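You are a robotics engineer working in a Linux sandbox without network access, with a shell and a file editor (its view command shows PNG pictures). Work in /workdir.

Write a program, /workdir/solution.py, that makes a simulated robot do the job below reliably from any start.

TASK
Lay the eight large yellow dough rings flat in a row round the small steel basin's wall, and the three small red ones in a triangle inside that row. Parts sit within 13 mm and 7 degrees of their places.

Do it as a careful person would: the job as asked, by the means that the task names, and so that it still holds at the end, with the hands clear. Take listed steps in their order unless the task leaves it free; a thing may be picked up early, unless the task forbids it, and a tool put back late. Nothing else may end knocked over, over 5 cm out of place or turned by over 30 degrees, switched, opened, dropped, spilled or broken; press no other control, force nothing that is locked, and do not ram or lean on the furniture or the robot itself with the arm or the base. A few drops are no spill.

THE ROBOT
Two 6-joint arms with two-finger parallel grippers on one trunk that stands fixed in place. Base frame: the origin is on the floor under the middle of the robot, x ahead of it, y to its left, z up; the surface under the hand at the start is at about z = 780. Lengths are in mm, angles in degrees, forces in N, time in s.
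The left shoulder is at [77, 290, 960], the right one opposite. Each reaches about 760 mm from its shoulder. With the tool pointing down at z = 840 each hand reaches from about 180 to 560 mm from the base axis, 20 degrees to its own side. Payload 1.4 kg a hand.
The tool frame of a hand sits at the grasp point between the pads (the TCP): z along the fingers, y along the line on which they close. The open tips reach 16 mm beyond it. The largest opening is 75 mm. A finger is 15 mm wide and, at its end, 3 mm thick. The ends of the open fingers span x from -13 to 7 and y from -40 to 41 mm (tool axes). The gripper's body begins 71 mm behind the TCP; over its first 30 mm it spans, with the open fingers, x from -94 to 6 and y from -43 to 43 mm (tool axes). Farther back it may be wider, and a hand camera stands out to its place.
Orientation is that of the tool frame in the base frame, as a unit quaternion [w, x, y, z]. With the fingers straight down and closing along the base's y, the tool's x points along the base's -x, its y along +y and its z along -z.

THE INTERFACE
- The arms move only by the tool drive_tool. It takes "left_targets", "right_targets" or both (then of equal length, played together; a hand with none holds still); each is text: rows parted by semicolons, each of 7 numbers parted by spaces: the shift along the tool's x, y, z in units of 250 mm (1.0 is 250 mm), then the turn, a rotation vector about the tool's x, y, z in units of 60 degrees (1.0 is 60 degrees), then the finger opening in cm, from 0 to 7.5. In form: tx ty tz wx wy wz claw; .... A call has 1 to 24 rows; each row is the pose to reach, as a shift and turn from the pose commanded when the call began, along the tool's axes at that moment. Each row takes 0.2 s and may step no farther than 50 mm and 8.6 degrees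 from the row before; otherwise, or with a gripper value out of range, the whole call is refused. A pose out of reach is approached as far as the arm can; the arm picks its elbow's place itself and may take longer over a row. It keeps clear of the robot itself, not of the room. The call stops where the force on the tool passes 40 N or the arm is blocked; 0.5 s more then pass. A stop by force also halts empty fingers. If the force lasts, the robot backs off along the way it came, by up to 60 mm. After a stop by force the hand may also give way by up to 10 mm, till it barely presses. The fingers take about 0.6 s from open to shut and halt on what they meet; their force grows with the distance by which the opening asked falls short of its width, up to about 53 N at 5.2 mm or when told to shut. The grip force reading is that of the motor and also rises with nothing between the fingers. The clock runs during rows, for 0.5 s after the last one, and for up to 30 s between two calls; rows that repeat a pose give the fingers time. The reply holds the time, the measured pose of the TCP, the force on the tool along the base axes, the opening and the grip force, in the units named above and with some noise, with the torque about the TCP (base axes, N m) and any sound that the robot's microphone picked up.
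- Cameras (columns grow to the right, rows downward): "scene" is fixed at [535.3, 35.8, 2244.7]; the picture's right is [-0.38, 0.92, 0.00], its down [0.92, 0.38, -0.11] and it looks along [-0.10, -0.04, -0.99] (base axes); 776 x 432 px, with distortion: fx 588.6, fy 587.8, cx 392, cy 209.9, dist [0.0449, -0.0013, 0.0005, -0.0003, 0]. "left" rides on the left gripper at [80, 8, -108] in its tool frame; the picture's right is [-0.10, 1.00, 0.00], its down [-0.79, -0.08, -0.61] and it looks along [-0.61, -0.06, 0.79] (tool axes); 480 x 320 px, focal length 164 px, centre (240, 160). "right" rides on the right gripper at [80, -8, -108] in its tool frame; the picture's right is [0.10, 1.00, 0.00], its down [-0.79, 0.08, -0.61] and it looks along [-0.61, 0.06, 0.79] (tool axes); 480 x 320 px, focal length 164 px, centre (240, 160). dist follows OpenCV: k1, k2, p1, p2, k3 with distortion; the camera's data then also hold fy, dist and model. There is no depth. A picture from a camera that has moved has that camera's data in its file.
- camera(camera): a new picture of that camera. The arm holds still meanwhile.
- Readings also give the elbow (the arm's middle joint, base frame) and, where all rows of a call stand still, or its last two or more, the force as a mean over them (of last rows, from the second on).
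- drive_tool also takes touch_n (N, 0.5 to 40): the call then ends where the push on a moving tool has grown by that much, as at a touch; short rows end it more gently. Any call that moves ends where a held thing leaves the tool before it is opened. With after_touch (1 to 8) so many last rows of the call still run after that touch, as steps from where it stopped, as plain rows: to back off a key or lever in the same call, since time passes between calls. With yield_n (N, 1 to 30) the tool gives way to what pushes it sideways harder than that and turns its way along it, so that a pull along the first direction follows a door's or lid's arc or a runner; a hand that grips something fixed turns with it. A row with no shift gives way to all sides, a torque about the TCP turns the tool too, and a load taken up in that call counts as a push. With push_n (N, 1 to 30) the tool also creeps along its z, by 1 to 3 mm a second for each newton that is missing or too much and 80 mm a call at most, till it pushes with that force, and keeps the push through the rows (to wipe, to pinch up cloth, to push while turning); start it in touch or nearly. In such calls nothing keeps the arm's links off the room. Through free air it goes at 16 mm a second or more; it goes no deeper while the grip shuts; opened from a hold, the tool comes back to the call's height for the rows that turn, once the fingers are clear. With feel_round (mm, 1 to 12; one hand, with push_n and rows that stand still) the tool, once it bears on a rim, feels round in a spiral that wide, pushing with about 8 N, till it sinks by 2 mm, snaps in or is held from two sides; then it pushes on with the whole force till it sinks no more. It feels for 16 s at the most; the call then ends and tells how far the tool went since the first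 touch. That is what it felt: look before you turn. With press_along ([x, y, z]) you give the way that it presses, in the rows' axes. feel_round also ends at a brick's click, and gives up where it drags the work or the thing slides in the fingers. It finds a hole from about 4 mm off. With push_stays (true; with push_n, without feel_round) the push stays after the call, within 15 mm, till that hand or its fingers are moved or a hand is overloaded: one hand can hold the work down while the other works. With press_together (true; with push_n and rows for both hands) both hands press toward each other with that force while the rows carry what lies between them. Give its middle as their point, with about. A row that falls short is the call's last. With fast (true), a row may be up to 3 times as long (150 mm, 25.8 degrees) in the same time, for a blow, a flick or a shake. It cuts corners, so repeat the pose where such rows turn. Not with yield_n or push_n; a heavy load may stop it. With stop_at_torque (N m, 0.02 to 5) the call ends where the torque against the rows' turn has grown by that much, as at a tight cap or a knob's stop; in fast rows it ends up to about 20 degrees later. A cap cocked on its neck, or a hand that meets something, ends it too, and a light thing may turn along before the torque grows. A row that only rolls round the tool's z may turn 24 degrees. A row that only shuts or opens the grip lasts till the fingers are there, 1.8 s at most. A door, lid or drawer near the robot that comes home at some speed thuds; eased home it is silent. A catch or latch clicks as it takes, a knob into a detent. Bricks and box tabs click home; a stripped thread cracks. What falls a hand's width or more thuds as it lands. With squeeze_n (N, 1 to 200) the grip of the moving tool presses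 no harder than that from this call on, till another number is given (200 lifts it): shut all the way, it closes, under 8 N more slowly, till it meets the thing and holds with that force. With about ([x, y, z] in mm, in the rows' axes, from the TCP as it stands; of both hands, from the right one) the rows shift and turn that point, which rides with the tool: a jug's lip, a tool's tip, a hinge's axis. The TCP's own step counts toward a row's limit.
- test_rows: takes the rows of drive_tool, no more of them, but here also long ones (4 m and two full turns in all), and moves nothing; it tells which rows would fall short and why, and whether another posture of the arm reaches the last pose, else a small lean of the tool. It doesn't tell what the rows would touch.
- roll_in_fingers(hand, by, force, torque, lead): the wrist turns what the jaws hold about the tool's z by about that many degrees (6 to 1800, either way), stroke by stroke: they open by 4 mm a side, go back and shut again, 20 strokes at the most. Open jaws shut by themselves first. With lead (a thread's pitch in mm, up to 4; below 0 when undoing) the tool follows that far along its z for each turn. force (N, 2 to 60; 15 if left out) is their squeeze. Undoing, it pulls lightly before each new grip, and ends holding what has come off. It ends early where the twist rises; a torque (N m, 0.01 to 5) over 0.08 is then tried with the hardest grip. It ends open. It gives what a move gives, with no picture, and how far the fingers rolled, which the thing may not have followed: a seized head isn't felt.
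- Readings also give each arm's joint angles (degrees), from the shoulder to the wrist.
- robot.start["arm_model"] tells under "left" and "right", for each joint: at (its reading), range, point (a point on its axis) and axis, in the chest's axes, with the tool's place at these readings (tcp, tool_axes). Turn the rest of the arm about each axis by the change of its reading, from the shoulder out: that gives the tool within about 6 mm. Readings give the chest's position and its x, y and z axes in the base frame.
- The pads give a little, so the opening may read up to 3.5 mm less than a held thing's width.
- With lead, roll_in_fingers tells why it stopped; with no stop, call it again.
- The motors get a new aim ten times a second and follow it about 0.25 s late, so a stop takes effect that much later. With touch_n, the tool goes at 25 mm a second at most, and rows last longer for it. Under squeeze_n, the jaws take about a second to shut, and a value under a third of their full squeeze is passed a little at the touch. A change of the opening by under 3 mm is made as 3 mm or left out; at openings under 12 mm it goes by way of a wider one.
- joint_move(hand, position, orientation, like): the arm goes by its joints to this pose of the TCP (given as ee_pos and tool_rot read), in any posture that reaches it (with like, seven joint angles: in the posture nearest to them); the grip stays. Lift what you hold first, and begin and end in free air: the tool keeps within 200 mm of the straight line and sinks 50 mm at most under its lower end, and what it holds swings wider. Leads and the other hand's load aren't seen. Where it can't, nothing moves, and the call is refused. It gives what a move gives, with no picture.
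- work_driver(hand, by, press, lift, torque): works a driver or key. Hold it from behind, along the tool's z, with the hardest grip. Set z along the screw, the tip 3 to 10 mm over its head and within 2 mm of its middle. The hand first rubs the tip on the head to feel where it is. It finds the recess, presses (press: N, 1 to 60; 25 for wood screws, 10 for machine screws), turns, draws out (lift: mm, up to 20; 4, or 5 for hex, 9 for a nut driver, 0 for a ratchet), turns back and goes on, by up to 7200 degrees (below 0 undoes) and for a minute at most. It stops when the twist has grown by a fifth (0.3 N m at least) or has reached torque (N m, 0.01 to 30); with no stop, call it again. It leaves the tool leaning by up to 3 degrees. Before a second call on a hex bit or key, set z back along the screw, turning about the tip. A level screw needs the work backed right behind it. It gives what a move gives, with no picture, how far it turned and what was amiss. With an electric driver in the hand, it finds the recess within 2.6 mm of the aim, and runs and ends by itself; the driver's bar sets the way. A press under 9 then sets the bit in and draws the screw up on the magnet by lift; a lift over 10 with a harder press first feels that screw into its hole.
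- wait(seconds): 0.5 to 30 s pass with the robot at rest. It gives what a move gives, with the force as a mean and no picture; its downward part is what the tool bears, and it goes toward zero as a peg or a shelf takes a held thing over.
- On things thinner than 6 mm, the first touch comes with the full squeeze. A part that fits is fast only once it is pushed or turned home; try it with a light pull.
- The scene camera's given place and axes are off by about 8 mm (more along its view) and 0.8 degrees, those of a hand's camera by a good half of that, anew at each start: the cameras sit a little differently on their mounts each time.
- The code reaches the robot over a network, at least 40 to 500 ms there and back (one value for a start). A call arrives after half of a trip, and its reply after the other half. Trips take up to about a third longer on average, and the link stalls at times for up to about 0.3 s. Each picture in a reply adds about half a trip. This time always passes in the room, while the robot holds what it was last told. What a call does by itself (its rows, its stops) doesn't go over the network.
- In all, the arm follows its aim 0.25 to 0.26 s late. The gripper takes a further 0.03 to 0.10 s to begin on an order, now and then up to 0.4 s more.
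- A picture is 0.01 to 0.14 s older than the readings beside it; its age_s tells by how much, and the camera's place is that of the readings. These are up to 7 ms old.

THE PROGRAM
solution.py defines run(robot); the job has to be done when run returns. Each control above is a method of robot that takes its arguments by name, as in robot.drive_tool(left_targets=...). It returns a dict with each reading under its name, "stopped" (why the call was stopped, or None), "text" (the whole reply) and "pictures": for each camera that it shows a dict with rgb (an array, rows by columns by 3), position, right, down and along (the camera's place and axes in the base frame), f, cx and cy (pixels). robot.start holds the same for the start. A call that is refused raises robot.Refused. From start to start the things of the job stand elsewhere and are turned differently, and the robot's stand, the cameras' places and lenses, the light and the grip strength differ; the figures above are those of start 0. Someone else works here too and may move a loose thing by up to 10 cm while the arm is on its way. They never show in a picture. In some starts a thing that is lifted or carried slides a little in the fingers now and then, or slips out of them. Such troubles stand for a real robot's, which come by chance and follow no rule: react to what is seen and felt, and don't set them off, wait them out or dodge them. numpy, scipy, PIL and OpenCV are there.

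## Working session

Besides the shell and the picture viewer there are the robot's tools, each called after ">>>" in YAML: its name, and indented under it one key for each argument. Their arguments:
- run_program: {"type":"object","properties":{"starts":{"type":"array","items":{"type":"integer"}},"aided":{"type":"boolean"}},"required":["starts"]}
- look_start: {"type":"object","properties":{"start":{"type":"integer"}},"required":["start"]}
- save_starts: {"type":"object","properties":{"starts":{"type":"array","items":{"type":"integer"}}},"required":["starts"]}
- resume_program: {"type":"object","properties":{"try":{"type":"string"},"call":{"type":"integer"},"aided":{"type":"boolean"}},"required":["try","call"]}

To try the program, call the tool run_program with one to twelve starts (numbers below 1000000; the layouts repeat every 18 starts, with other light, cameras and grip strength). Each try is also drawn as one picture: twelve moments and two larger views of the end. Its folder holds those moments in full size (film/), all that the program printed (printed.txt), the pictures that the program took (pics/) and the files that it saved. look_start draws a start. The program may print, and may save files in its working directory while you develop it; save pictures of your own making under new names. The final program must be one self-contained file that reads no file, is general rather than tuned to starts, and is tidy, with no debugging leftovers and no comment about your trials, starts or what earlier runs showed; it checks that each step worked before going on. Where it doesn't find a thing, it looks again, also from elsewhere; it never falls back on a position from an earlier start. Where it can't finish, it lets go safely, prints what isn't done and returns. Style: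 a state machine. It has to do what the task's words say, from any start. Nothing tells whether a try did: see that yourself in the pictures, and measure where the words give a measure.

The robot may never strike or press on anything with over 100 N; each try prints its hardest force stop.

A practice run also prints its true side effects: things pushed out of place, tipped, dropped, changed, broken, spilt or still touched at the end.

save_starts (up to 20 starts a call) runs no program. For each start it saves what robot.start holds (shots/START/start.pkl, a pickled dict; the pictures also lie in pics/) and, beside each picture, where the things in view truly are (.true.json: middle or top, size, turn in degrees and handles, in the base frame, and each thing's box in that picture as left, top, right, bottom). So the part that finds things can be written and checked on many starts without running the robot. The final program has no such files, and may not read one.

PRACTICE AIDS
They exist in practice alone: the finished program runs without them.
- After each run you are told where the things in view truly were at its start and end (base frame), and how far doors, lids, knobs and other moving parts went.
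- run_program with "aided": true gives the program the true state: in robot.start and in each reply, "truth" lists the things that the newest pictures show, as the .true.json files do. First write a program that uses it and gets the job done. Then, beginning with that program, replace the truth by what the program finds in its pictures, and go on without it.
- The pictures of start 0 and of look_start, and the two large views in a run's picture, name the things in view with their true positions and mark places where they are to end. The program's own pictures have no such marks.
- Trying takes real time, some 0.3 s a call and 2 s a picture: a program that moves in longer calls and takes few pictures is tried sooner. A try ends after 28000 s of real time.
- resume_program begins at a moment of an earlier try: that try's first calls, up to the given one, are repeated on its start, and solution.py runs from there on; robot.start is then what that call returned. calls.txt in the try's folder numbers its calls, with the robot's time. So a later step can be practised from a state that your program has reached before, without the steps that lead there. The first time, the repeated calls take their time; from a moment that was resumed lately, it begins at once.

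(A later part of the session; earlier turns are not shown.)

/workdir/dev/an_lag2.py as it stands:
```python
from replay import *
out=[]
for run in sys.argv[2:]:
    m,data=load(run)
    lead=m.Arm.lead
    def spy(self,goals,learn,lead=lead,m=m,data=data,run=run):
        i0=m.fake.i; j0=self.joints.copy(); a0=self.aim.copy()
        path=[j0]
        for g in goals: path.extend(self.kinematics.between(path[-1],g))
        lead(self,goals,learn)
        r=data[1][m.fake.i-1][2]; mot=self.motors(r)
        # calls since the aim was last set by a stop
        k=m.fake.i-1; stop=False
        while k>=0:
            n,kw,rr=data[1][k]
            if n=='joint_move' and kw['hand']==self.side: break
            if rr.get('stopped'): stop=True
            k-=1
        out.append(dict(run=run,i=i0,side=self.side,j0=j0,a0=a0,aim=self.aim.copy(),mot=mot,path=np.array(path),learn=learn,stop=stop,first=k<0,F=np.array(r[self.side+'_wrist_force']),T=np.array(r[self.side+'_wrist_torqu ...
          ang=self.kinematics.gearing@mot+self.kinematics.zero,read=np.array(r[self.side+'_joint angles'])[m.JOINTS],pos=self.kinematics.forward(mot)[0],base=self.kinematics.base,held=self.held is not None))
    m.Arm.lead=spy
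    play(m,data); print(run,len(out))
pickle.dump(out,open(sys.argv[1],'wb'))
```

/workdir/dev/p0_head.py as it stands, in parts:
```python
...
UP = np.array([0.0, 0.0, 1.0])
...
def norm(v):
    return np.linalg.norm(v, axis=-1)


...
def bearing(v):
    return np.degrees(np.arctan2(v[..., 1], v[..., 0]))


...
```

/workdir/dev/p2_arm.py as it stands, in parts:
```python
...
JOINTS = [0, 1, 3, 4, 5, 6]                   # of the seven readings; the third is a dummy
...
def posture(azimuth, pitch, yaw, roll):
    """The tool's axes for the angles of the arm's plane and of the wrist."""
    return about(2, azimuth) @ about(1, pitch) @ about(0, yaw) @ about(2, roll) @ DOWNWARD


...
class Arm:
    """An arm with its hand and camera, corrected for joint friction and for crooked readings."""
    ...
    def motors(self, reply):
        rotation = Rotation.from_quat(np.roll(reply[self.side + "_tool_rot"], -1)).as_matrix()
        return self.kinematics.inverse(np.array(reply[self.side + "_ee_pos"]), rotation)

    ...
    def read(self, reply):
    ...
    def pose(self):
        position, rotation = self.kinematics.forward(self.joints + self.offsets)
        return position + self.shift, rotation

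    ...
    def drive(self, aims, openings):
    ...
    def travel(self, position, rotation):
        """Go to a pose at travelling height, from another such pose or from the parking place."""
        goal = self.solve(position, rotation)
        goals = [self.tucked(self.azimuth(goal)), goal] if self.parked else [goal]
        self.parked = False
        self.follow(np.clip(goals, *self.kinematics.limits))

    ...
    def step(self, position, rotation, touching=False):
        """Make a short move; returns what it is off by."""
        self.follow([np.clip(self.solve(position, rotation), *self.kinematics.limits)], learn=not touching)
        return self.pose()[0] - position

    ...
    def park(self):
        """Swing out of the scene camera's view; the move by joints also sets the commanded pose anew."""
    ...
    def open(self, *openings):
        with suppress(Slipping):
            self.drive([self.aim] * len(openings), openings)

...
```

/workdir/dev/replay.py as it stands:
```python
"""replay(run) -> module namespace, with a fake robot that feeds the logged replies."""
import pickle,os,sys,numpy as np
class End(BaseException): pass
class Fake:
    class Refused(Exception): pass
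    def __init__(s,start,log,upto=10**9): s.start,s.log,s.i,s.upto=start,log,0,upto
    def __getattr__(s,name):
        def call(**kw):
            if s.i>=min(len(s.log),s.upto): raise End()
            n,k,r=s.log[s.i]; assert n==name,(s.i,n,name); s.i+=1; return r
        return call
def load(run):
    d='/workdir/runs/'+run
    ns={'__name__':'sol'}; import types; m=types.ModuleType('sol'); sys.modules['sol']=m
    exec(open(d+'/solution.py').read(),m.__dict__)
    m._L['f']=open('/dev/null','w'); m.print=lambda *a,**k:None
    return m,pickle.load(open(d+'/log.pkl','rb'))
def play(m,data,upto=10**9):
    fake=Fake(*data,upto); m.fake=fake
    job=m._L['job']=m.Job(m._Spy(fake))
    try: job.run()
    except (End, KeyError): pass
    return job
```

```bash
cd /workdir/dev; export OMP_NUM_THREADS=1; cat x_red.py; mkdir -p /tmp/018_start5; (python an_lag2.py /tmp/lagA.pkl 018_start7 & (cd /tmp/018_start5; PYTHONPATH=/workdir/dev python /workdir/dev/an_lag2.py /tmp/lagC.pkl 018_start5); wait)
cat > an_lag3.py <<'EOF'
import pickle,numpy as np,cv2,sys
np.set_printoptions(precision=2,suppress=True,linewidth=220,sign=' ')
D=sum([pickle.load(open(f,'rb')) for f in sys.argv[1:]],[])
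def plot(panels,path='/tmp/m0.png',w=500,h=330,cols=3):
    ims=[]
    for title,x,y,c in panels:
        im=np.full((h,w,3),255,np.uint8); x0,x1=np.min(x),np.max(x); y0,y1=-3.2,3.2
        X=lambda v:int(30+(v-x0)/(x1-x0+1e-9)*(w-40)); Y=lambda v:int(h-15-(v-y0)/(y1-y0)*(h-30))
        for g in range(-3,4): cv2.line(im,(30,Y(g)),(w,Y(g)),(220,220,220) if g else (0,0,0)); cv2.putText(im,str(g),(2,Y(g)+4),0,0.4,(0,0,0))
        for a,b,k in zip(x,y,c): cv2.circle(im,(X(a),Y(np.clip(b,y0,y1))),2,k,-1)
        cv2.putText(im,'%s  x %.0f..%.0f'%(title,x0,x1),(35,12),0,0.45,(0,0,0)); ims.append(im)
    while len(ims)%cols: ims.append(np.full((h,w,3),255,np.uint8))
    cv2.imwrite(path,np.vstack([np.hstack(ims[i:i+cols]) for i in range(0,len(ims),cols)]))
rows=[]
for d in D:
    p=d['path']; 
    d['move']=d['mot']-d['j0']; d['lag']=d['aim']-d['mot']
    # last run of travel per joint
    last=np.zeros(6)
    for j in range(6):
        v=p[:,j]; s=np.sign(v[-1]-v[max(0,len(v)-3)]); 
        k=len(v)-1
        while k>0 and (v[k]-v[k-1])*s>=0: k-=1
        last[j]=v[-1]-v[k]
    d['last']=last; d['reach']=np.linalg.norm((d['pos']-d['base'])[:2])
if __name__=='__main__':
    P=[]
    for j in range(6):
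        S=[d for d in D if abs(d['last'][j])>1.0 and d['pos'][2]>0 and (d['learn'] or d['pos'][2]>845)]
        x=[d['reach'] for d in S] if j<3 else [d['ang'][3] for d in S]
        P.append(('joint %d'%j,x,[d['lag'][j] for d in S],[((0,0,255) if d['last'][j]>0 else (255,0,0)) if not d['stop'] and not d['first'] else ((0,160,255) if d['last'][j]>0 else (0,180,0)) for d in S]))
    plot(P)
EOF
python an_lag3.py /tmp/lag[ABC].pkl
```

```text
import os
LIMIT = 420
if os.getcwd().endswith("start5"):
    COUNT = {"red": 3, "yellow": 8}
    _seq = [[43, 39.7, 36.4, 33.1], [44.6, 41.3, 38, 34.7, 31.4], [43, 39.7, 36.3, 33, 29.7]]
    _take = Arm.take
    def take(self, ring):
        if ring.kind != "red" or not _seq: return _take(self, ring)
        for o in _seq.pop(0):
            self.open(o)
            if self.squeeze > 3.5 and o < 34: break
        self.gripped = self.held = ring
    Arm.take = take
018_start7 78Traceback (most recent call last):
  File "/workdir/dev/an_lag2.py", line 4, in <module>
    m,data=load(run)
           ~~~~^^^^^
  File "/workdir/dev/replay.py", line 15, in load
    exec(open(d+'/solution.py').read(),m.__dict__)
    ~~~~^^^^^^^^^^^^^^^^^^^^^^^^^^^^^^^^^^^^^^^^^^
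  File "<string>", line 22, in <module>
ModuleNotFoundError: No module named 'cv2'
```

View /tmp/m0.png

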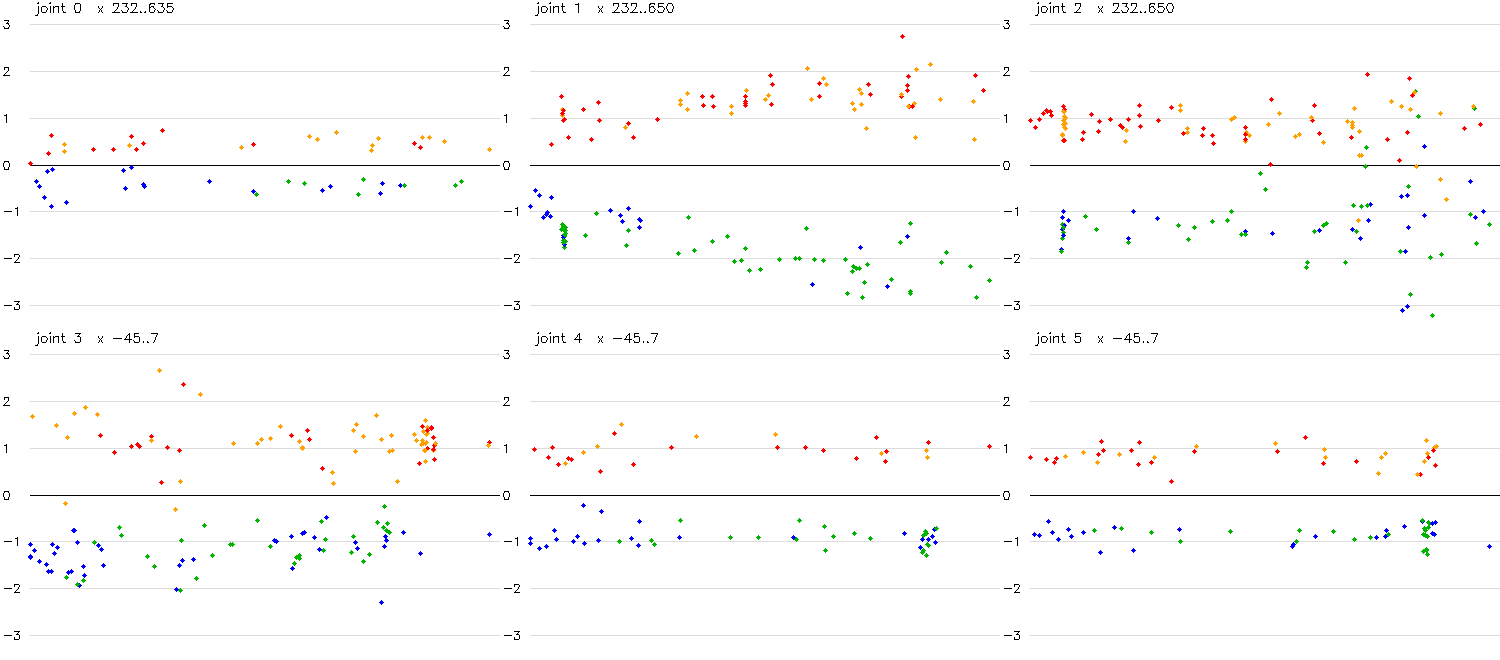

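```bash
cd /workdir/dev; export OMP_NUM_THREADS=1; cat > t_tmp.py <<'EOF'
import sys; sys.argv=['x','/tmp/lagA.pkl','/tmp/lagB.pkl']
exec(open('an_lag3.py').read().split("if __name__")[0])
for d in D:
    bend=d['ang'][2]-d['ang'][1]
    if bend<45: print(d['run'][4:],d['i'],d['side'][0],'S' if d['stop'] else ' ','L' if d['learn'] else ' ','bend %.0f z %.0f'%(bend,d['pos'][2]),'mot-read',(d['mot']-d['read'])[1:4],'last',d['last'][1:4],'lag',d['lag'][1:4],'F',d['F'])
EOF
python t_tmp.py | head -120
```

```text
start7 65 r     bend 43 z 857 mot-read [ 0.06 -0.13  0.05] last [ 44.29 -33.81   0.61] lag [ 1.74 -1.41  0.98] F [-4.5 -4.5 -0.2]
start7 80 r S   bend 38 z 859 mot-read [ 0.11 -0.19  0.1 ] last [ -5.94  11.07 -12.66] lag [-2.73  0.93 -0.96] F [ 5.9  3.7  1.4]
start7 83 r S L bend 41 z 819 mot-read [-0.01  0.03 -0.12] last [ 2.58  3.78 -7.08] lag [ 1.18  1.2  -1.1 ] F [ 0.1  0.1  1.3]
start7 85 r S L bend 42 z 817 mot-read [-0.16  0.29 -0.2 ] last [-0.68  1.03 -0.52] lag [-2.47  0.8  -0.77] F [ 7.   3.4 -0.7]
start7 86 r S L bend 42 z 818 mot-read [ 0.05 -0.1   0.06] last [-0.42 -0.31  0.31] lag [-2.48 -1.06  0.82] F [-1.2 -0.2 -1.7]
start7 87 r S   bend 44 z 804 mot-read [ 0.14 -0.26  0.12] last [ 0.98  2.08 -3.67] lag [ 1.63  1.39 -3.22] F [ 0.   0.2  2.5]
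start7 89 r S   bend 37 z 859 mot-read [-0.06  0.18 -0.16] last [-2.59 -8.15 10.73] lag [-2.02 -2.08  1.47] F [-0.5 -0.5 -2. ]
start7 95 r     bend 20 z 874 mot-read [-0.09  0.14 -0.12] last [ 54.98 -55.56   2.92] lag [ 1.47 -0.68  0.56] F [-1.6 -7.4 -0.9]
start7 99 r   L bend 33 z 823 mot-read [ 0.01  0.01 -0.01] last [  0.    12.74 -11.63] lag [ 1.31  0.09 -0.48] F [ 0.5  1.   1.1]
start7 101 r     bend 34 z 816 mot-read [ 0.   -0.09  0.03] last [ 0.63  1.43 -2.64] lag [ 1.94  0.38 -0.67] F [ 0.3 -0.7  0.4]
start7 106 r     bend 23 z 877 mot-read [-0.2   0.37 -0.18] last [  0.32 -11.76  12.46] lag [ 2.1  -1.84  1.39] F [-3.1 -6.7 -0.3]
start7 108 r     bend 37 z 861 mot-read [ 0.16 -0.28  0.21] last [-11.08  21.99  -9.4 ] lag [-2.55  0.96 -0.8 ] F [ 6.   3.8 -0.2]
start7 113 r     bend 37 z 866 mot-read [-0.09  0.11 -0.2 ] last [-0.02 -0.19  0.21] lag [-2.01 -1.21  0.98] F [-1.   0.7 -1.7]
start7 131 l S   bend 22 z 880 mot-read [ 0.04 -0.06  0.08] last [ 12.29 -21.25 -13.2 ] lag [ 0.58  1.57 -1.77] F [-0.7  0.6  0. ]
start7 133 l S L bend 30 z 834 mot-read [ 0.1  -0.32  0.24] last [ 1.76  7.18 -8.27] lag [ 2.03 -0.03 -0.65] F [ 0.1  0.1  1.2]
start7 135 l S L bend 32 z 823 mot-read [ 0.07 -0.2   0.15] last [-1.18  2.67 -1.59] lag [-2.75  1.19 -1.28] F [ 5.5 -3.9 -0.6]
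start7 136 l S L bend 33 z 824 mot-read [ 0.11 -0.31  0.24] last [-1.23  0.54 -0.49] lag [-2.69  1.1  -1.27] F [ 1.9 -1.  -1.7]
start7 137 l S   bend 35 z 821 mot-read [-0.07  0.03  0.01] last [-0.08  2.34 -3.46] lag [-2.21  1.06 -1.04] F [ 4.8 -5.5 -0.4]
start7 139 l S   bend 28 z 872 mot-read [ 0.13 -0.25  0.22] last [-2.1  -8.62 10.72] lag [-1.25 -2.76  2.15] F [ 0.1  0.8 -1. ]
start7 211 l S   bend 31 z 873 mot-read [ 0.32 -0.62  0.44] last [ 35.15 -60.16  19.72] lag [ 1.29 -0.88  1.1 ] F [-4.4  3.8 -0.5]
start7 213 l S L bend 40 z 829 mot-read [ 0.03 -0.11  0.07] last [ 1.21  7.37 -8.49] lag [ 1.52  0.2  -0.54] F [ 0.5 -0.4  1.2]
start7 215 l S   bend 42 z 813 mot-read [ 0.16 -0.35  0.21] last [ 0.88  2.72 -3.64] lag [ 1.54  1.04 -1.17] F [-0.2  0.3  1.5]
start7 217 l S   bend 34 z 866 mot-read [ 0.14 -0.24  0.08] last [-2.48 -8.6  11.07] lag [-2.21 -1.43  1.19] F [ 0.   0.7 -2.3]
start11 56 r     bend 42 z 865 mot-read [ 0.08 -0.26  0.19] last [ 45.07 -34.49 -23.11] lag [ 1.71 -1.18 -0.9 ] F [-3.2 -3.1 -0.1]
start11 70 r     bend 38 z 857 mot-read [ 0.06 -0.16  0.06] last [ -1.78   3.85 -10.58] lag [-2.59  0.55 -1.38] F [ 5.9  3.7  0.2]
start11 73 r     bend 28 z 871 mot-read [ 0.23 -0.57  0.41] last [ 3.91 -9.62  4.05] lag [ 1.59 -0.65  0.94] F [-2.5 -3.4 -0.8]
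start11 75 r   L bend 34 z 833 mot-read [ 0.15 -0.36  0.2 ] last [ 1.14  6.54 -7.47] lag [ 1.7   0.69 -1.4 ] F [-1.8 -0.1  1.7]
start11 77 r   L bend 34 z 833 mot-read [ 0.12 -0.25  0.25] last [ 0.02  0.47 -0.72] lag [ 1.73  0.57 -1.53] F [-0.6 -0.1  0.6]
start11 78 r     bend 36 z 817 mot-read [ 0.19 -0.37  0.18] last [ 1.34  2.58 -4.06] lag [ 1.95  1.46 -2.27] F [-0.1  0.4  3.2]
start11 80 r     bend 30 z 855 mot-read [ 0.05 -0.07  0.05] last [-1.3  -7.87  9.17] lag [-1.52 -3.02  2.35] F [-1.7  0.6 -2.1]
start11 85 r     bend 33 z 865 mot-read [ 0.1  -0.22  0.05] last [ 50.7  -44.65   0.  ] lag [ 2.75 -3.11 -0.16] F [-3.8 -5.7  0.1]
start11 88 r   L bend 34 z 824 mot-read [ 0.22 -0.47  0.34] last [ 3.94  1.9  -5.68] lag [ 1.25  1.47 -1.51] F [-0.2  1.1  1.7]
start11 90 r     bend 30 z 819 mot-read [-0.05  0.07 -0.08] last [ 3.63 -3.23  0.  ] lag [ 2.23 -0.67 -0.77] F [-4.5 -6.4  0.9]
start11 92 r     bend 21 z 860 mot-read [ 0.2  -0.45  0.3 ] last [ 0.   -8.53  9.02] lag [ 1.44 -1.07  1.01] F [-3.8 -5.  -0.5]
start11 97 r     bend 31 z 869 mot-read [-0.06  0.04 -0.1 ] last [ 50.83 -45.1    0.  ] lag [ 1.89 -1.33 -0.95] F [-4.3 -5.8 -0.8]
start11 101 r   L bend 36 z 826 mot-read [ 0.14 -0.3   0.2 ] last [ 1.78  6.69 -7.99] lag [ 1.25  1.84 -2.02] F [ 0.7  0.5  1.5]
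start11 103 r     bend 32 z 818 mot-read [-0.06  0.12 -0.2 ] last [ 4.02 -3.6  -0.44] lag [ 2.63 -1.58 -1.07] F [-3.4 -4.7  2.3]
start11 105 r     bend 23 z 867 mot-read [ 0.08 -0.16  0.08] last [ 0.   -7.97  8.8 ] lag [-1.8   0.4   0.27] F [-1.7 -0.4 -1.1]
start11 110 r     bend 33 z 872 mot-read [ 0.14 -0.31  0.21] last [ 52.73 -42.65 -53.55] lag [ 1.91 -1.12 -1.42] F [-3.9 -3.6  0.2]
start11 113 r   L bend 43 z 826 mot-read [ 0.06 -0.23  0.15] last [ 0.31  9.34 -8.69] lag [ 1.35  0.77 -1.62] F [-1.1 -0.6  1.9]
start11 115 r   L bend 40 z 834 mot-read [ 0.18 -0.51  0.24] last [ 0.51 -1.5   0.42] lag [ 1.45 -0.34  0.53] F [-5.9 -3.9 -0.6]
start11 116 r     bend 36 z 821 mot-read [ 0.12 -0.32  0.2 ] last [ 4.4  -4.42  0.21] lag [ 2.36 -1.68  1.23] F [-5.5 -6.3  0.7]
start11 121 r S   bend 31 z 850 mot-read [ 0.18 -0.37  0.31] last [-2.16 -6.19  8.35] lag [-2.83 -1.67  1.47] F [ 0.5  0.  -2.3]
start11 123 r S   bend 35 z 857 mot-read [ 0.12 -0.28  0.08] last [-4.83  3.11  4.98] lag [-1.87 -0.73  1.72] F [ 4.   1.5 -1. ]
start11 125 r S L bend 44 z 820 mot-read [ 0.13 -0.27  0.14] last [-0.91  8.32 -8.84] lag [-1.94 -0.31 -1.02] F [ 6.3  3.5 -0.6]
start11 130 r S   bend 41 z 859 mot-read [ 0.12 -0.36  0.16] last [-3.63 -6.61 10.24] lag [-2.08 -1.92  1.86] F [-0.9  0.5 -1.3]
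start11 136 r     bend 31 z 872 mot-read [-0.04  0.19 -0.19] last [ 53.98 -45.44 -53.2 ] lag [ 1.59 -0.99 -1.31] F [-4.7 -7.1  0. ]
start11 140 r   L bend 38 z 833 mot-read [ 0.04 -0.14  0.01] last [ 0.46  8.46 -8.59] lag [ 1.42  0.86 -1.05] F [ 0.2  0.6  1.5]
start11 142 r     bend 33 z 821 mot-read [ 0.19 -0.4   0.33] last [ 4.17 -5.09  1.2 ] lag [ 1.95 -1.6   1.9 ] F [-5.1 -6.4  0.1]
start11 147 r S   bend 27 z 861 mot-read [ 0.01  0.02 -0.02] last [-2.45 -6.4   8.85] lag [-2.47 -1.28  1.67] F [-0.2  0.9 -1.7]
start11 176 l S   bend 24 z 870 mot-read [ 0.01 -0.07 -0.09] last [ 35.36 -57.04   1.37] lag [ 0.55  1.21 -0.19] F [-6.9  4.1 -0.4]
start11 179 l S L bend 33 z 826 mot-read [ 0.1  -0.2   0.11] last [ 1.32  7.76 -8.94] lag [ 1.35  1.25 -1.77] F [ 0.5 -0.9  1.2]
start11 181 l S L bend 34 z 820 mot-read [ 0.18 -0.44  0.3 ] last [ 0.13  0.42 -0.57] lag [ 0.94  1.37 -1.88] F [ 1.1 -1.5  1.5]
start11 182 l S   bend 36 z 804 mot-read [-0.04 -0.05  0.03] last [ 1.43  1.86 -3.76] lag [ 1.61  0.87 -1.35] F [-2.8 -0.6  2.2]
start11 184 l S   bend 30 z 854 mot-read [ 0.11 -0.28  0.23] last [-3.75 -5.99  9.74] lag [-2.17 -1.05  1.22] F [-1.9  1.1 -1.1]
start14 52 r     bend 33 z 862 mot-read [-0.07  0.01 -0.01] last [ 52.13 -43.43   0.43] lag [ 1.51 -0.84  0.91] F [-2.5 -6.8 -0.6]
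start14 56 r   L bend 38 z 826 mot-read [ 0.11 -0.39  0.32] last [ 0.62  7.22 -7.64] lag [ 1.01  1.93 -2.29] F [ 1.1 -0.1  1.7]
start14 58 r     bend 40 z 815 mot-read [-0.07  0.14 -0.  ] last [ 0.9   2.27 -3.71] lag [ 1.99  1.07 -1.95] F [-0.1 -0.5  2.9]
start14 63 r S   bend 34 z 858 mot-read [-0.1   0.24 -0.13] last [-2.26 -6.53  8.79] lag [-2.13 -0.86  1.17] F [-0.3 -0.1 -2.2]
start14 94 l S   bend 24 z 870 mot-read [ 0.05 -0.07  0.03] last [ 45.93 -76.42  20.74] lag [ 2.15 -1.97  1.15] F [-5.   5.  -0.5]
start14 96 l S L bend 26 z 829 mot-read [ 0.06 -0.08 -0.04] last [ 3.43  3.16 -6.88] lag [ 1.39  1.1  -1.31] F [ 1.5  0.   2.2]
start14 98 l S   bend 30 z 811 mot-read [ 0.06 -0.07 -0.01] last [ 1.08  2.86 -3.83] lag [ 2.    0.54 -1.14] F [ 1.4  0.3  2.5]
start14 100 l S   bend 23 z 849 mot-read [-0.08  0.18 -0.12] last [ 0.   -9.94 11.37] lag [ 0.99 -3.79  2.66] F [-3.2  2.  -0.9]
start14 118 l S   bend 17 z 866 mot-read [-0.06  0.08 -0.1 ] last [ 37.93 -67.76  33.2 ] lag [ 0.78  0.38  0.48] F [ 0.   0.4 -0.1]
start14 121 l S L bend 29 z 809 mot-read [-0.13  0.18 -0.12] last [  0.    11.75 -10.85] lag [ 0.74 -1.19 -0.88] F [-2.9  2.3 -0.9]
start14 123 l S L bend 28 z 812 mot-read [ 0.21 -0.39  0.25] last [-1.65 -0.06 -0.8 ] lag [-2.83 -0.32 -1.46] F [ 0.1  1.1 -2.1]
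start14 124 l S L bend 29 z 813 mot-read [-0.02 -0.06  0.02] last [-1.38 -0.14 -0.43] lag [-2.51 -1.31 -0.72] F [-0.4 -0.8 -1.7]
start14 125 l S   bend 31 z 808 mot-read [-0.1   0.19 -0.09] last [-0.28  2.35 -3.29] lag [-1.66  1.17 -1.47] F [ 5.2 -2.8  0.8]
start14 127 l S   bend 17 z 866 mot-read [ 0.07 -0.3   0.19] last [  0.78 -12.9   13.01] lag [ 1.   -0.04  0.25] F [-5.9  4.1 -0.2]
start14 145 l S   bend 26 z 872 mot-read [ 0.09 -0.14  0.07] last [ 58.89 -90.39  21.45] lag [ 1.24 -0.45  0.29] F [-0.7  2.8  0.3]
start14 148 l S L bend 31 z 828 mot-read [-0.   -0.13  0.13] last [ 2.51  5.66 -8.4 ] lag [ 1.3   1.55 -2.04] F [-0.4  0.7  0.2]
start14 150 l S L bend 32 z 820 mot-read [ 0.15 -0.31  0.15] last [ 0.02  0.87 -1.17] lag [ 1.15  0.35 -0.96] F [ 1.6 -0.8  0.5]
start14 151 l S L bend 30 z 830 mot-read [-0.    0.    0.05] last [-0.07 -0.72  0.28] lag [ 1.01  0.53 -0.36] F [-1.   2.5 -0.1]
start14 152 l S   bend 32 z 811 mot-read [-0.05  0.02  0.05] last [ 0.88  3.89 -4.94] lag [ 1.13  2.42 -2.66] F [ 1.6 -0.7  4.4]
start14 154 l S   bend 20 z 868 mot-read [ 0.32 -0.63  0.41] last [ 0.   -9.98 11.28] lag [ 0.42  1.04 -0.32] F [-4.2  5.7 -0.8]
start14 172 l S   bend 36 z 866 mot-read [ 0.07 -0.09 -0.01] last [ 43.98 -70.55  26.32] lag [ 2.06 -2.08  1.38] F [-4.6  5.5 -0.2]
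start14 174 l S L bend 42 z 823 mot-read [-0.02  0.11 -0.06] last [ 2.42  5.96 -8.17] lag [ 1.4   1.02 -1.22] F [ 0.5 -0.5  1.7]
start14 176 l S L bend 42 z 821 mot-read [ 0.1  -0.11  0.15] last [ 0.08  0.6  -0.26] lag [ 1.4   0.87 -0.95] F [ 1.1 -1.7  1.2]
start14 177 l S L bend 43 z 817 mot-read [ 0.03 -0.13  0.03] last [ 0.15 -0.04  0.22] lag [ 1.44 -0.    1.  ] F [ 1.6 -0.6  1.2]
start14 178 l S   bend 44 z 805 mot-read [ 0.02 -0.1  -0.01] last [ 1.3   0.85 -3.09] lag [ 1.59  1.16 -1.77] F [-0.7  2.   3.8]
start14 180 l S   bend 37 z 862 mot-read [-0.03  0.05  0.02] last [-2.59 -8.   10.6 ] lag [-1.35 -2.18  1.51] F [-1.5  1.  -1.1]
```

```bash
cd /workdir/dev; cat > xc_head.py <<'EOF'

import pickle
np.set_printoptions(precision=2, suppress=True, linewidth=200, sign=' ')
def dbg(*a): pass
def dbg_held(*a): pass
OUT = open("out.txt", "w")
def P(*a): print(*a, file=OUT, flush=True)
class R0:
    def __init__(s, robot, run):
        s._r = robot; s.start = dict(pickle.load(open(f"/workdir/runs/{run}/log.pkl", "rb"))[0]); s.Refused = robot.Refused
        s.start.update({k: v for k, v in robot.start.items() if k not in ("pictures", "arm_model")}); s.last = robot.start
    def __getattr__(s, n):
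        def call(**kw):
            s.last = getattr(s._r, n)(**kw); return s.last
        return call
def setup(robot, run, side):
    rb = R0(robot, run); arms = []; arms += [Arm(rb, s, arms) for s in ("left", "right")]
    a = arms[side == "right"]
    a.open(70.0); a.step(a.pose()[0] + 70 * UP, a.pose()[1], touching=True); a.park()
    return rb, a
EOF
cat p0_head.py p1_vision.py p2_arm.py xc_head.py > ../solution.py; cat >> ../solution.py <<'EOF'
def run(robot):
    rb, a = setup(robot, "018_start11", "right")
    def show(tag):
        m = a.motors(rb.last); q = np.array(rb.last["right_joint angles"])[JOINTS]
        ang = a.kinematics.gearing @ m + a.kinematics.zero
        P(tag, "bend %.0f" % (ang[2] - ang[1]), "aim-read", (a.aim - q)[1:4], "aim-mot", (a.aim - m)[1:4], "t %.1f" % rb.last["clock"])
    for x, y, pitch in ((425, 140, -28), (400, 120, -10)):
        p = np.array([x, y, 885.0]); R = posture(bearing(p - a.kinematics.base), pitch, 0, 0)
        a.travel(p, R); show("travel")
        for mode in ("hold", "hold", "wiggle", "wiggle"):
            for dz in (-45, 0):
                a.step(p + dz * UP, R, touching=True); show("step %d" % dz)
                for k in range(2):
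                    w = np.eye(6)[5] * 0.7 * (mode == "wiggle")
                    base = a.aim.copy(); w = w * -np.sign((base - a.joints)[5])
                    a.drive([base + 2 * w, base, base + 2 * w, base], [70.0] * 4); show("   " + mode)
EOF
```

```text
(no output)
```

>>> resume_program:
  try: "018_start11"
  call: 66

```text
start 11: the program ran to its end; ended at 259 s after 56 calls; force stops 0; side effects: none; picture: runs/031_start11/film.png
truly, at the start (base frame, mm): small steel basin middle [492.0, -59.0, 799.0], turned -88.0 degrees; large yellow dough ring middle [454.0, 446.0, 797.0], turned -15.0 degrees; large yellow dough ring middle [426.0, 320.0, 797.0], turned -136.0 degrees; large yellow dough ring middle [429.0, 235.0, 797.0], turned -163.0 degrees; large yellow dough ring middle [374.0, 121.0, 793.0], turned 122.0 degrees; large yellow dough ring middle [547.0, 407.0, 797.0], turned 75.0 degrees; large yellow dough ring middle [516.0, 318.0, 797.0], turned -165.0 degrees; large yellow dough ring middle [516.0, 231.0, 797.0], turned -13.0 degrees; large yellow dough ring middle [514.0, 148.0, 797.0], turned -74.0 degrees; small red dough ring middle [476.0, -235.0, 797.0], turned -65.0 degrees; small red dough ring middle [416.0, -285.0, 797.0], turned -172.0 degrees; small red dough ring middle [509.0, -420.0, 792.0], turned 177.0 degrees; narrow pastry board middle [444.0, -324.0, 786.0], turned -85.0 degrees; bottle cap middle [510.0, 692.0, 1028.0], turned -90.0 degrees; green water bottle middle [510.0, 692.0, 907.0], turned -90.0 degrees; wide pastry board middle [470.0, 275.0, 786.0], turned -90.0 degrees
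truly, at the end (base frame, mm): small steel basin middle [552.0, -67.0, 799.0], turned -89.0 degrees; large yellow dough ring middle [454.0, 446.0, 797.0], turned -15.0 degrees; large yellow dough ring middle [426.0, 319.0, 797.0], turned -136.0 degrees; large yellow dough ring middle [429.0, 235.0, 797.0], turned -163.0 degrees; large yellow dough ring middle [374.0, 127.0, 793.0], turned 120.0 degrees; large yellow dough ring middle [547.0, 407.0, 797.0], turned 75.0 degrees; large yellow dough ring middle [516.0, 317.0, 797.0], turned -165.0 degrees; large yellow dough ring middle [516.0, 231.0, 797.0], turned -12.0 degrees; large yellow dough ring middle [514.0, 148.0, 797.0], turned -74.0 degrees; small red dough ring middle [476.0, -235.0, 797.0], turned -65.0 degrees; small red dough ring middle [416.0, -285.0, 797.0], turned -172.0 degrees; small red dough ring middle [509.0, -420.0, 792.0], turned 177.0 degrees; wide pastry board middle [470.0, 275.0, 786.0], turned -90.0 degrees; bottle cap middle [510.0, 692.0, 1028.0], turned -90.0 degrees; narrow pastry board middle [444.0, -324.0, 786.0], turned -85.0 degrees; green water bottle middle [510.0, 692.0, 907.0], turned -90.0 degrees
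```

```bash
cd /workdir; cat $(ls -d runs/* | tail -1)/out.txt
```

```text
travel bend 27 aim-read [ 2.12 -1.93  1.7 ] aim-mot [ 2.24 -2.11  1.83] t 166.5
step -45 bend 36 aim-read [ 1.3   0.82 -1.21] aim-mot [ 1.15  1.2  -1.43] t 168.9
   hold bend 36 aim-read [ 1.3   0.82 -1.21] aim-mot [ 1.16  1.11 -1.35] t 170.4
   hold bend 36 aim-read [ 1.3   0.82 -1.21] aim-mot [ 1.28  0.84 -1.2 ] t 172.0
step 0 bend 25 aim-read [ 1.62 -0.73  1.1 ] aim-mot [ 1.57 -0.49  1.05] t 174.4
   hold bend 25 aim-read [ 1.62 -0.63  1.  ] aim-mot [ 1.28  0.09  0.6 ] t 176.0
   hold bend 25 aim-read [ 1.62 -0.63  1.  ] aim-mot [ 1.26  0.11  0.6 ] t 177.5
step -45 bend 37 aim-read [ 0.9  -0.28 -0.71] aim-mot [ 0.79 -0.07 -0.8 ] t 179.7
   hold bend 37 aim-read [ 0.9  -0.28 -0.71] aim-mot [ 0.81 -0.16 -0.73] t 181.3
   hold bend 37 aim-read [ 0.9  -0.28 -0.71] aim-mot [ 0.66  0.13 -0.99] t 182.9
step 0 bend 26 aim-read [ 1.52 -1.43  1.6 ] aim-mot [ 1.57 -1.49  1.68] t 185.6
   hold bend 26 aim-read [ 1.52 -1.43  1.4 ] aim-mot [ 1.55 -1.44  1.49] t 187.2
   hold bend 26 aim-read [ 1.52 -1.33  1.4 ] aim-mot [ 1.48 -1.29  1.41] t 188.8
step -45 bend 37 aim-read [ 1.1  -0.08 -1.11] aim-mot [ 0.99  0.18 -1.29] t 191.0
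   wiggle bend 37 aim-read [ 1.1  -0.08 -1.01] aim-mot [ 0.93  0.26 -1.31] t 192.5
   wiggle bend 37 aim-read [ 1.1  -0.08 -0.91] aim-mot [ 0.92  0.18 -1.08] t 194.1
step 0 bend 26 aim-read [ 1.92 -1.13  1.2 ] aim-mot [ 1.76 -0.82  1.09] t 196.7
   wiggle bend 25 aim-read [ 1.42 -0.33  0.8 ] aim-mot [ 1.39 -0.14  0.79] t 198.3
   wiggle bend 25 aim-read [ 1.42 -0.23  0.8 ] aim-mot [ 1.36 -0.1   0.78] t 199.8
step -45 bend 35 aim-read [ 0.8   1.32 -1.71] aim-mot [ 0.85  1.32 -1.68] t 202.2
   wiggle bend 36 aim-read [ 0.8   0.22 -0.81] aim-mot [ 0.82  0.28 -0.87] t 203.9
   wiggle bend 37 aim-read [ 0.8   0.22 -0.81] aim-mot [ 0.83  0.19 -0.82] t 205.5
step 0 bend 26 aim-read [ 1.52 -1.83  1.4 ] aim-mot [ 1.22 -1.23  1.06] t 207.8
   wiggle bend 24 aim-read [ 1.42 -0.53  0.6 ] aim-mot [ 0.99  0.39  0.07] t 209.7
   wiggle bend 25 aim-read [ 1.42 -0.73  0.6 ] aim-mot [ 1.43 -0.73  0.63] t 211.3
travel bend 12 aim-read [ 4.15 -6.55  4.69] aim-mot [ 4.08 -6.33  4.58] t 214.1
step -45 bend 13 aim-read [ 4.12 -7.65  4.22] aim-mot [ 3.85 -7.08  3.92] t 216.2
   hold bend 13 aim-read [ 4.12 -7.55  4.22] aim-mot [ 3.7  -6.74  3.74] t 217.8
   hold bend 13 aim-read [ 4.12 -7.55  4.22] aim-mot [ 3.6  -6.56  3.65] t 219.4
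step 0 bend 7 aim-read [ 2.05 -1.65  3.49] aim-mot [ 1.52 -0.52  2.92] t 221.8
   hold bend 6 aim-read [ 1.85 -1.05  3.39] aim-mot [ 1.26  0.27  2.75] t 223.3
   hold bend 5 aim-read [ 1.85 -0.95  3.39] aim-mot [ 0.89  1.02  2.37] t 224.9
step -45 bend 8 aim-read [ 2.92 -3.65  0.96] aim-mot [ 2.25 -2.37  0.25] t 227.5
   hold bend 9 aim-read [ 2.82 -3.65  0.96] aim-mot [ 2.25 -2.42  0.3 ] t 229.1
   hold bend 9 aim-read [ 2.82 -3.65  0.96] aim-mot [ 2.24 -2.43  0.32] t 230.7
step 0 bend 3 aim-read [-0.07  0.15  3.29] aim-mot [-1.44  3.04  1.77] t 233.0
   hold bend 6 aim-read [-0.07  0.15  3.29] aim-mot [-0.1   0.36  3.26] t 234.6
   hold bend 5 aim-read [-0.07  0.25  3.29] aim-mot [-0.44  1.07  2.9 ] t 236.2
step -45 bend 7 aim-read [ 1.92 -2.25  1.02] aim-mot [ 1.17 -0.83  0.25] t 238.8
   wiggle bend 8 aim-read [ 1.92 -2.15  1.22] aim-mot [ 1.73 -1.62  0.99] t 240.3
   wiggle bend 2 aim-read [ 1.22 -0.25  0.92] aim-mot [-0.71  3.81 -1.23] t 241.9
step 0 bend 8 aim-read [-0.87 -2.45  2.59] aim-mot [-1.2  -1.81  2.28] t 244.4
   wiggle bend 6 aim-read [ 0.03 -0.85  3.39] aim-mot [-0.29 -0.12  3.01] t 245.9
   wiggle bend 8 aim-read [-0.37 -3.85  2.49] aim-mot [-1.22 -2.19  1.55] t 247.5
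step -45 bend 8 aim-read [ 1.52 -2.35  0.16] aim-mot [ 1.14 -1.55 -0.28] t 249.7
   wiggle bend 2 aim-read [ 1.22  0.05  0.46] aim-mot [-0.56  3.68 -1.5 ] t 251.3
   wiggle bend 7 aim-read [ 1.22 -1.65  0.56] aim-mot [ 0.76 -0.65  0.12] t 252.8
step 0 bend 6 aim-read [-0.37 -1.45  3.09] aim-mot [-1.2   0.19  2.27] t 255.2
   wiggle bend 8 aim-read [-0.67 -1.85  2.69] aim-mot [-0.8  -1.49  2.53] t 256.8
   wiggle bend 9 aim-read [-0.27 -2.25  2.99] aim-mot [-0.11 -2.63  3.24] t 258.6
```

```bash
cd /workdir/dev; export OMP_NUM_THREADS=1; cd /tmp/018_start5; PYTHONPATH=/workdir/dev:$PYTHONPATH python /workdir/dev/an_lag2.py /tmp/lagC.pkl 018_start5; cd /workdir/dev; cat > t_tmp.py <<'EOF'
import sys; sys.argv=['x','/tmp/lagA.pkl','/tmp/lagB.pkl','/tmp/lagC.pkl']
exec(open('an_lag3.py').read().split("if __name__")[0])
from scipy.optimize import least_squares
S=[d for d in D if (d['learn'] or d['pos'][2]>845) and (abs(d['last'][1:4])>[0.8,1.2,1.2]).all() and not d['first']]
print(len(S))
A=np.array([d['ang'] for d in S]); L=np.array([d['lag'][1:4] for d in S]); sg=np.sign(np.array([d['last'][1:4] for d in S]))
reach=(264*np.sin(np.radians(A[:,1]))+252*np.sin(np.radians(A[:,2])))/100-4; bend=np.radians(A[:,2]-A[:,1])
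n=np.array([-.5,1,-.5])
def model(x):
    return np.c_[sg[:,0]*(x[0]+x[1]*reach)+x[2]+x[3]*reach, sg[:,1]*x[4]+x[5], sg[:,2]*x[6]+x[7]]
def res(x):
    r=L-model(x); rho=r[:,1]; 
    return np.c_[r[:,0]+.5*rho, rho*np.sin(bend)*0.6, r[:,2]+.5*rho]
f=least_squares(lambda x:res(x).ravel(),np.zeros(8),loss='soft_l1',f_scale=0.3); print(f.x); r=res(f.x); print(r.std(0))
for run in sorted({d['run'] for d in S}):
    for side in ('left','right'):
        k=np.array([d['run']==run and d['side']==side for d in S])
        if k.sum()>4: print(run,side,k.sum(),*['%s %s'%(nm,r[k&(sg[:,0]==s)].mean(0))+str(r[k&(sg[:,0]==s)].std(0)) for nm,s in (('dn',1),('up',-1))])
k=np.array([d['learn'] for d in S]); print('descents',k.sum(),r[k].mean(0),r[k].std(0))
print('rho sd by bend',[(b,np.round((L-model(f.x))[:,1][(np.degrees(bend)>b)&(np.degrees(bend)<=b+15)].std(),2)) for b in range(15,100,15)])
for j in (0,4,5):
  for s in (1,-1):
    v=np.array([d['lag'][j] for d in D if d['last'][j]*s>0.3 and not d['first']]); w=np.array([d['lag'][j] for d in D if 0.2<d['last'][j]*s<1.0 and not d['first']]); print(j,s,len(v),v.mean().round(2),v.std().round(2),len(w),w.mean().round(2),w.std().round(2))
EOF
python t_tmp.py
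```

```text
018_start5 60
168
[ 1.69  0.33 -0.27 -0.07  0.99 -0.21  1.13 -0.  ]
[ 0.22  0.19  0.25]
018_start11 left 13 dn [ 0.07  0.1  -0.3 ][ 0.15  0.29  0.19] up [ 0.1   0.06  0.03][ 0.15  0.05  0.3 ]
018_start11 right 28 dn [ 0.11  0.1  -0.16][ 0.15  0.14  0.3 ] up [-0.13 -0.11 -0.01][ 0.24  0.24  0.29]
018_start14 left 34 dn [-0.   -0.02 -0.  ][ 0.14  0.16  0.23] up [ 0.07 -0.03 -0.05][ 0.18  0.16  0.17]
018_start14 right 10 dn [-0.2  -0.04  0.03][ 0.08  0.1   0.18] up [ 0.09  0.09  0.05][ 0.16  0.08  0.2 ]
018_start5 left 6 dn [ 0.05  0.02  0.04][ 0.13  0.24  0.27] up [-0.05 -0.   -0.05][ 0.02  0.06  0.12]
018_start5 right 33 dn [-0.07 -0.03 -0.04][ 0.1   0.15  0.14] up [ 0.2   0.05 -0.04][ 0.24  0.15  0.2 ]
018_start7 left 29 dn [ 0.01  0.02  0.24][ 0.23  0.25  0.27] up [-0.07 -0.02  0.06][ 0.25  0.22  0.22]
018_start7 right 15 dn [-0.02 -0.    0.06][ 0.14  0.12  0.24] up [-0.17 -0.02  0.08][ 0.15  0.15  0.23]
descents 36 [-0.05 -0.01 -0.  ] [ 0.17  0.19  0.28]
rho sd by bend [(15, np.float64(1.34)), (30, np.float64(0.6)), (45, np.float64(0.36)), (60, np.float64(0.38)), (75, np.float64(0.28)), (90, np.float64(0.3))]
0 1 61 0.5 0.15 31 0.55 0.13
0 -1 57 -0.46 0.16 32 -0.5 0.13
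4 1 43 0.91 0.21 14 0.92 0.17
4 -1 70 -0.88 0.23 25 -0.89 0.24
5 1 62 0.85 0.21 26 0.81 0.18
5 -1 82 -0.83 0.18 30 -0.74 0.13
```

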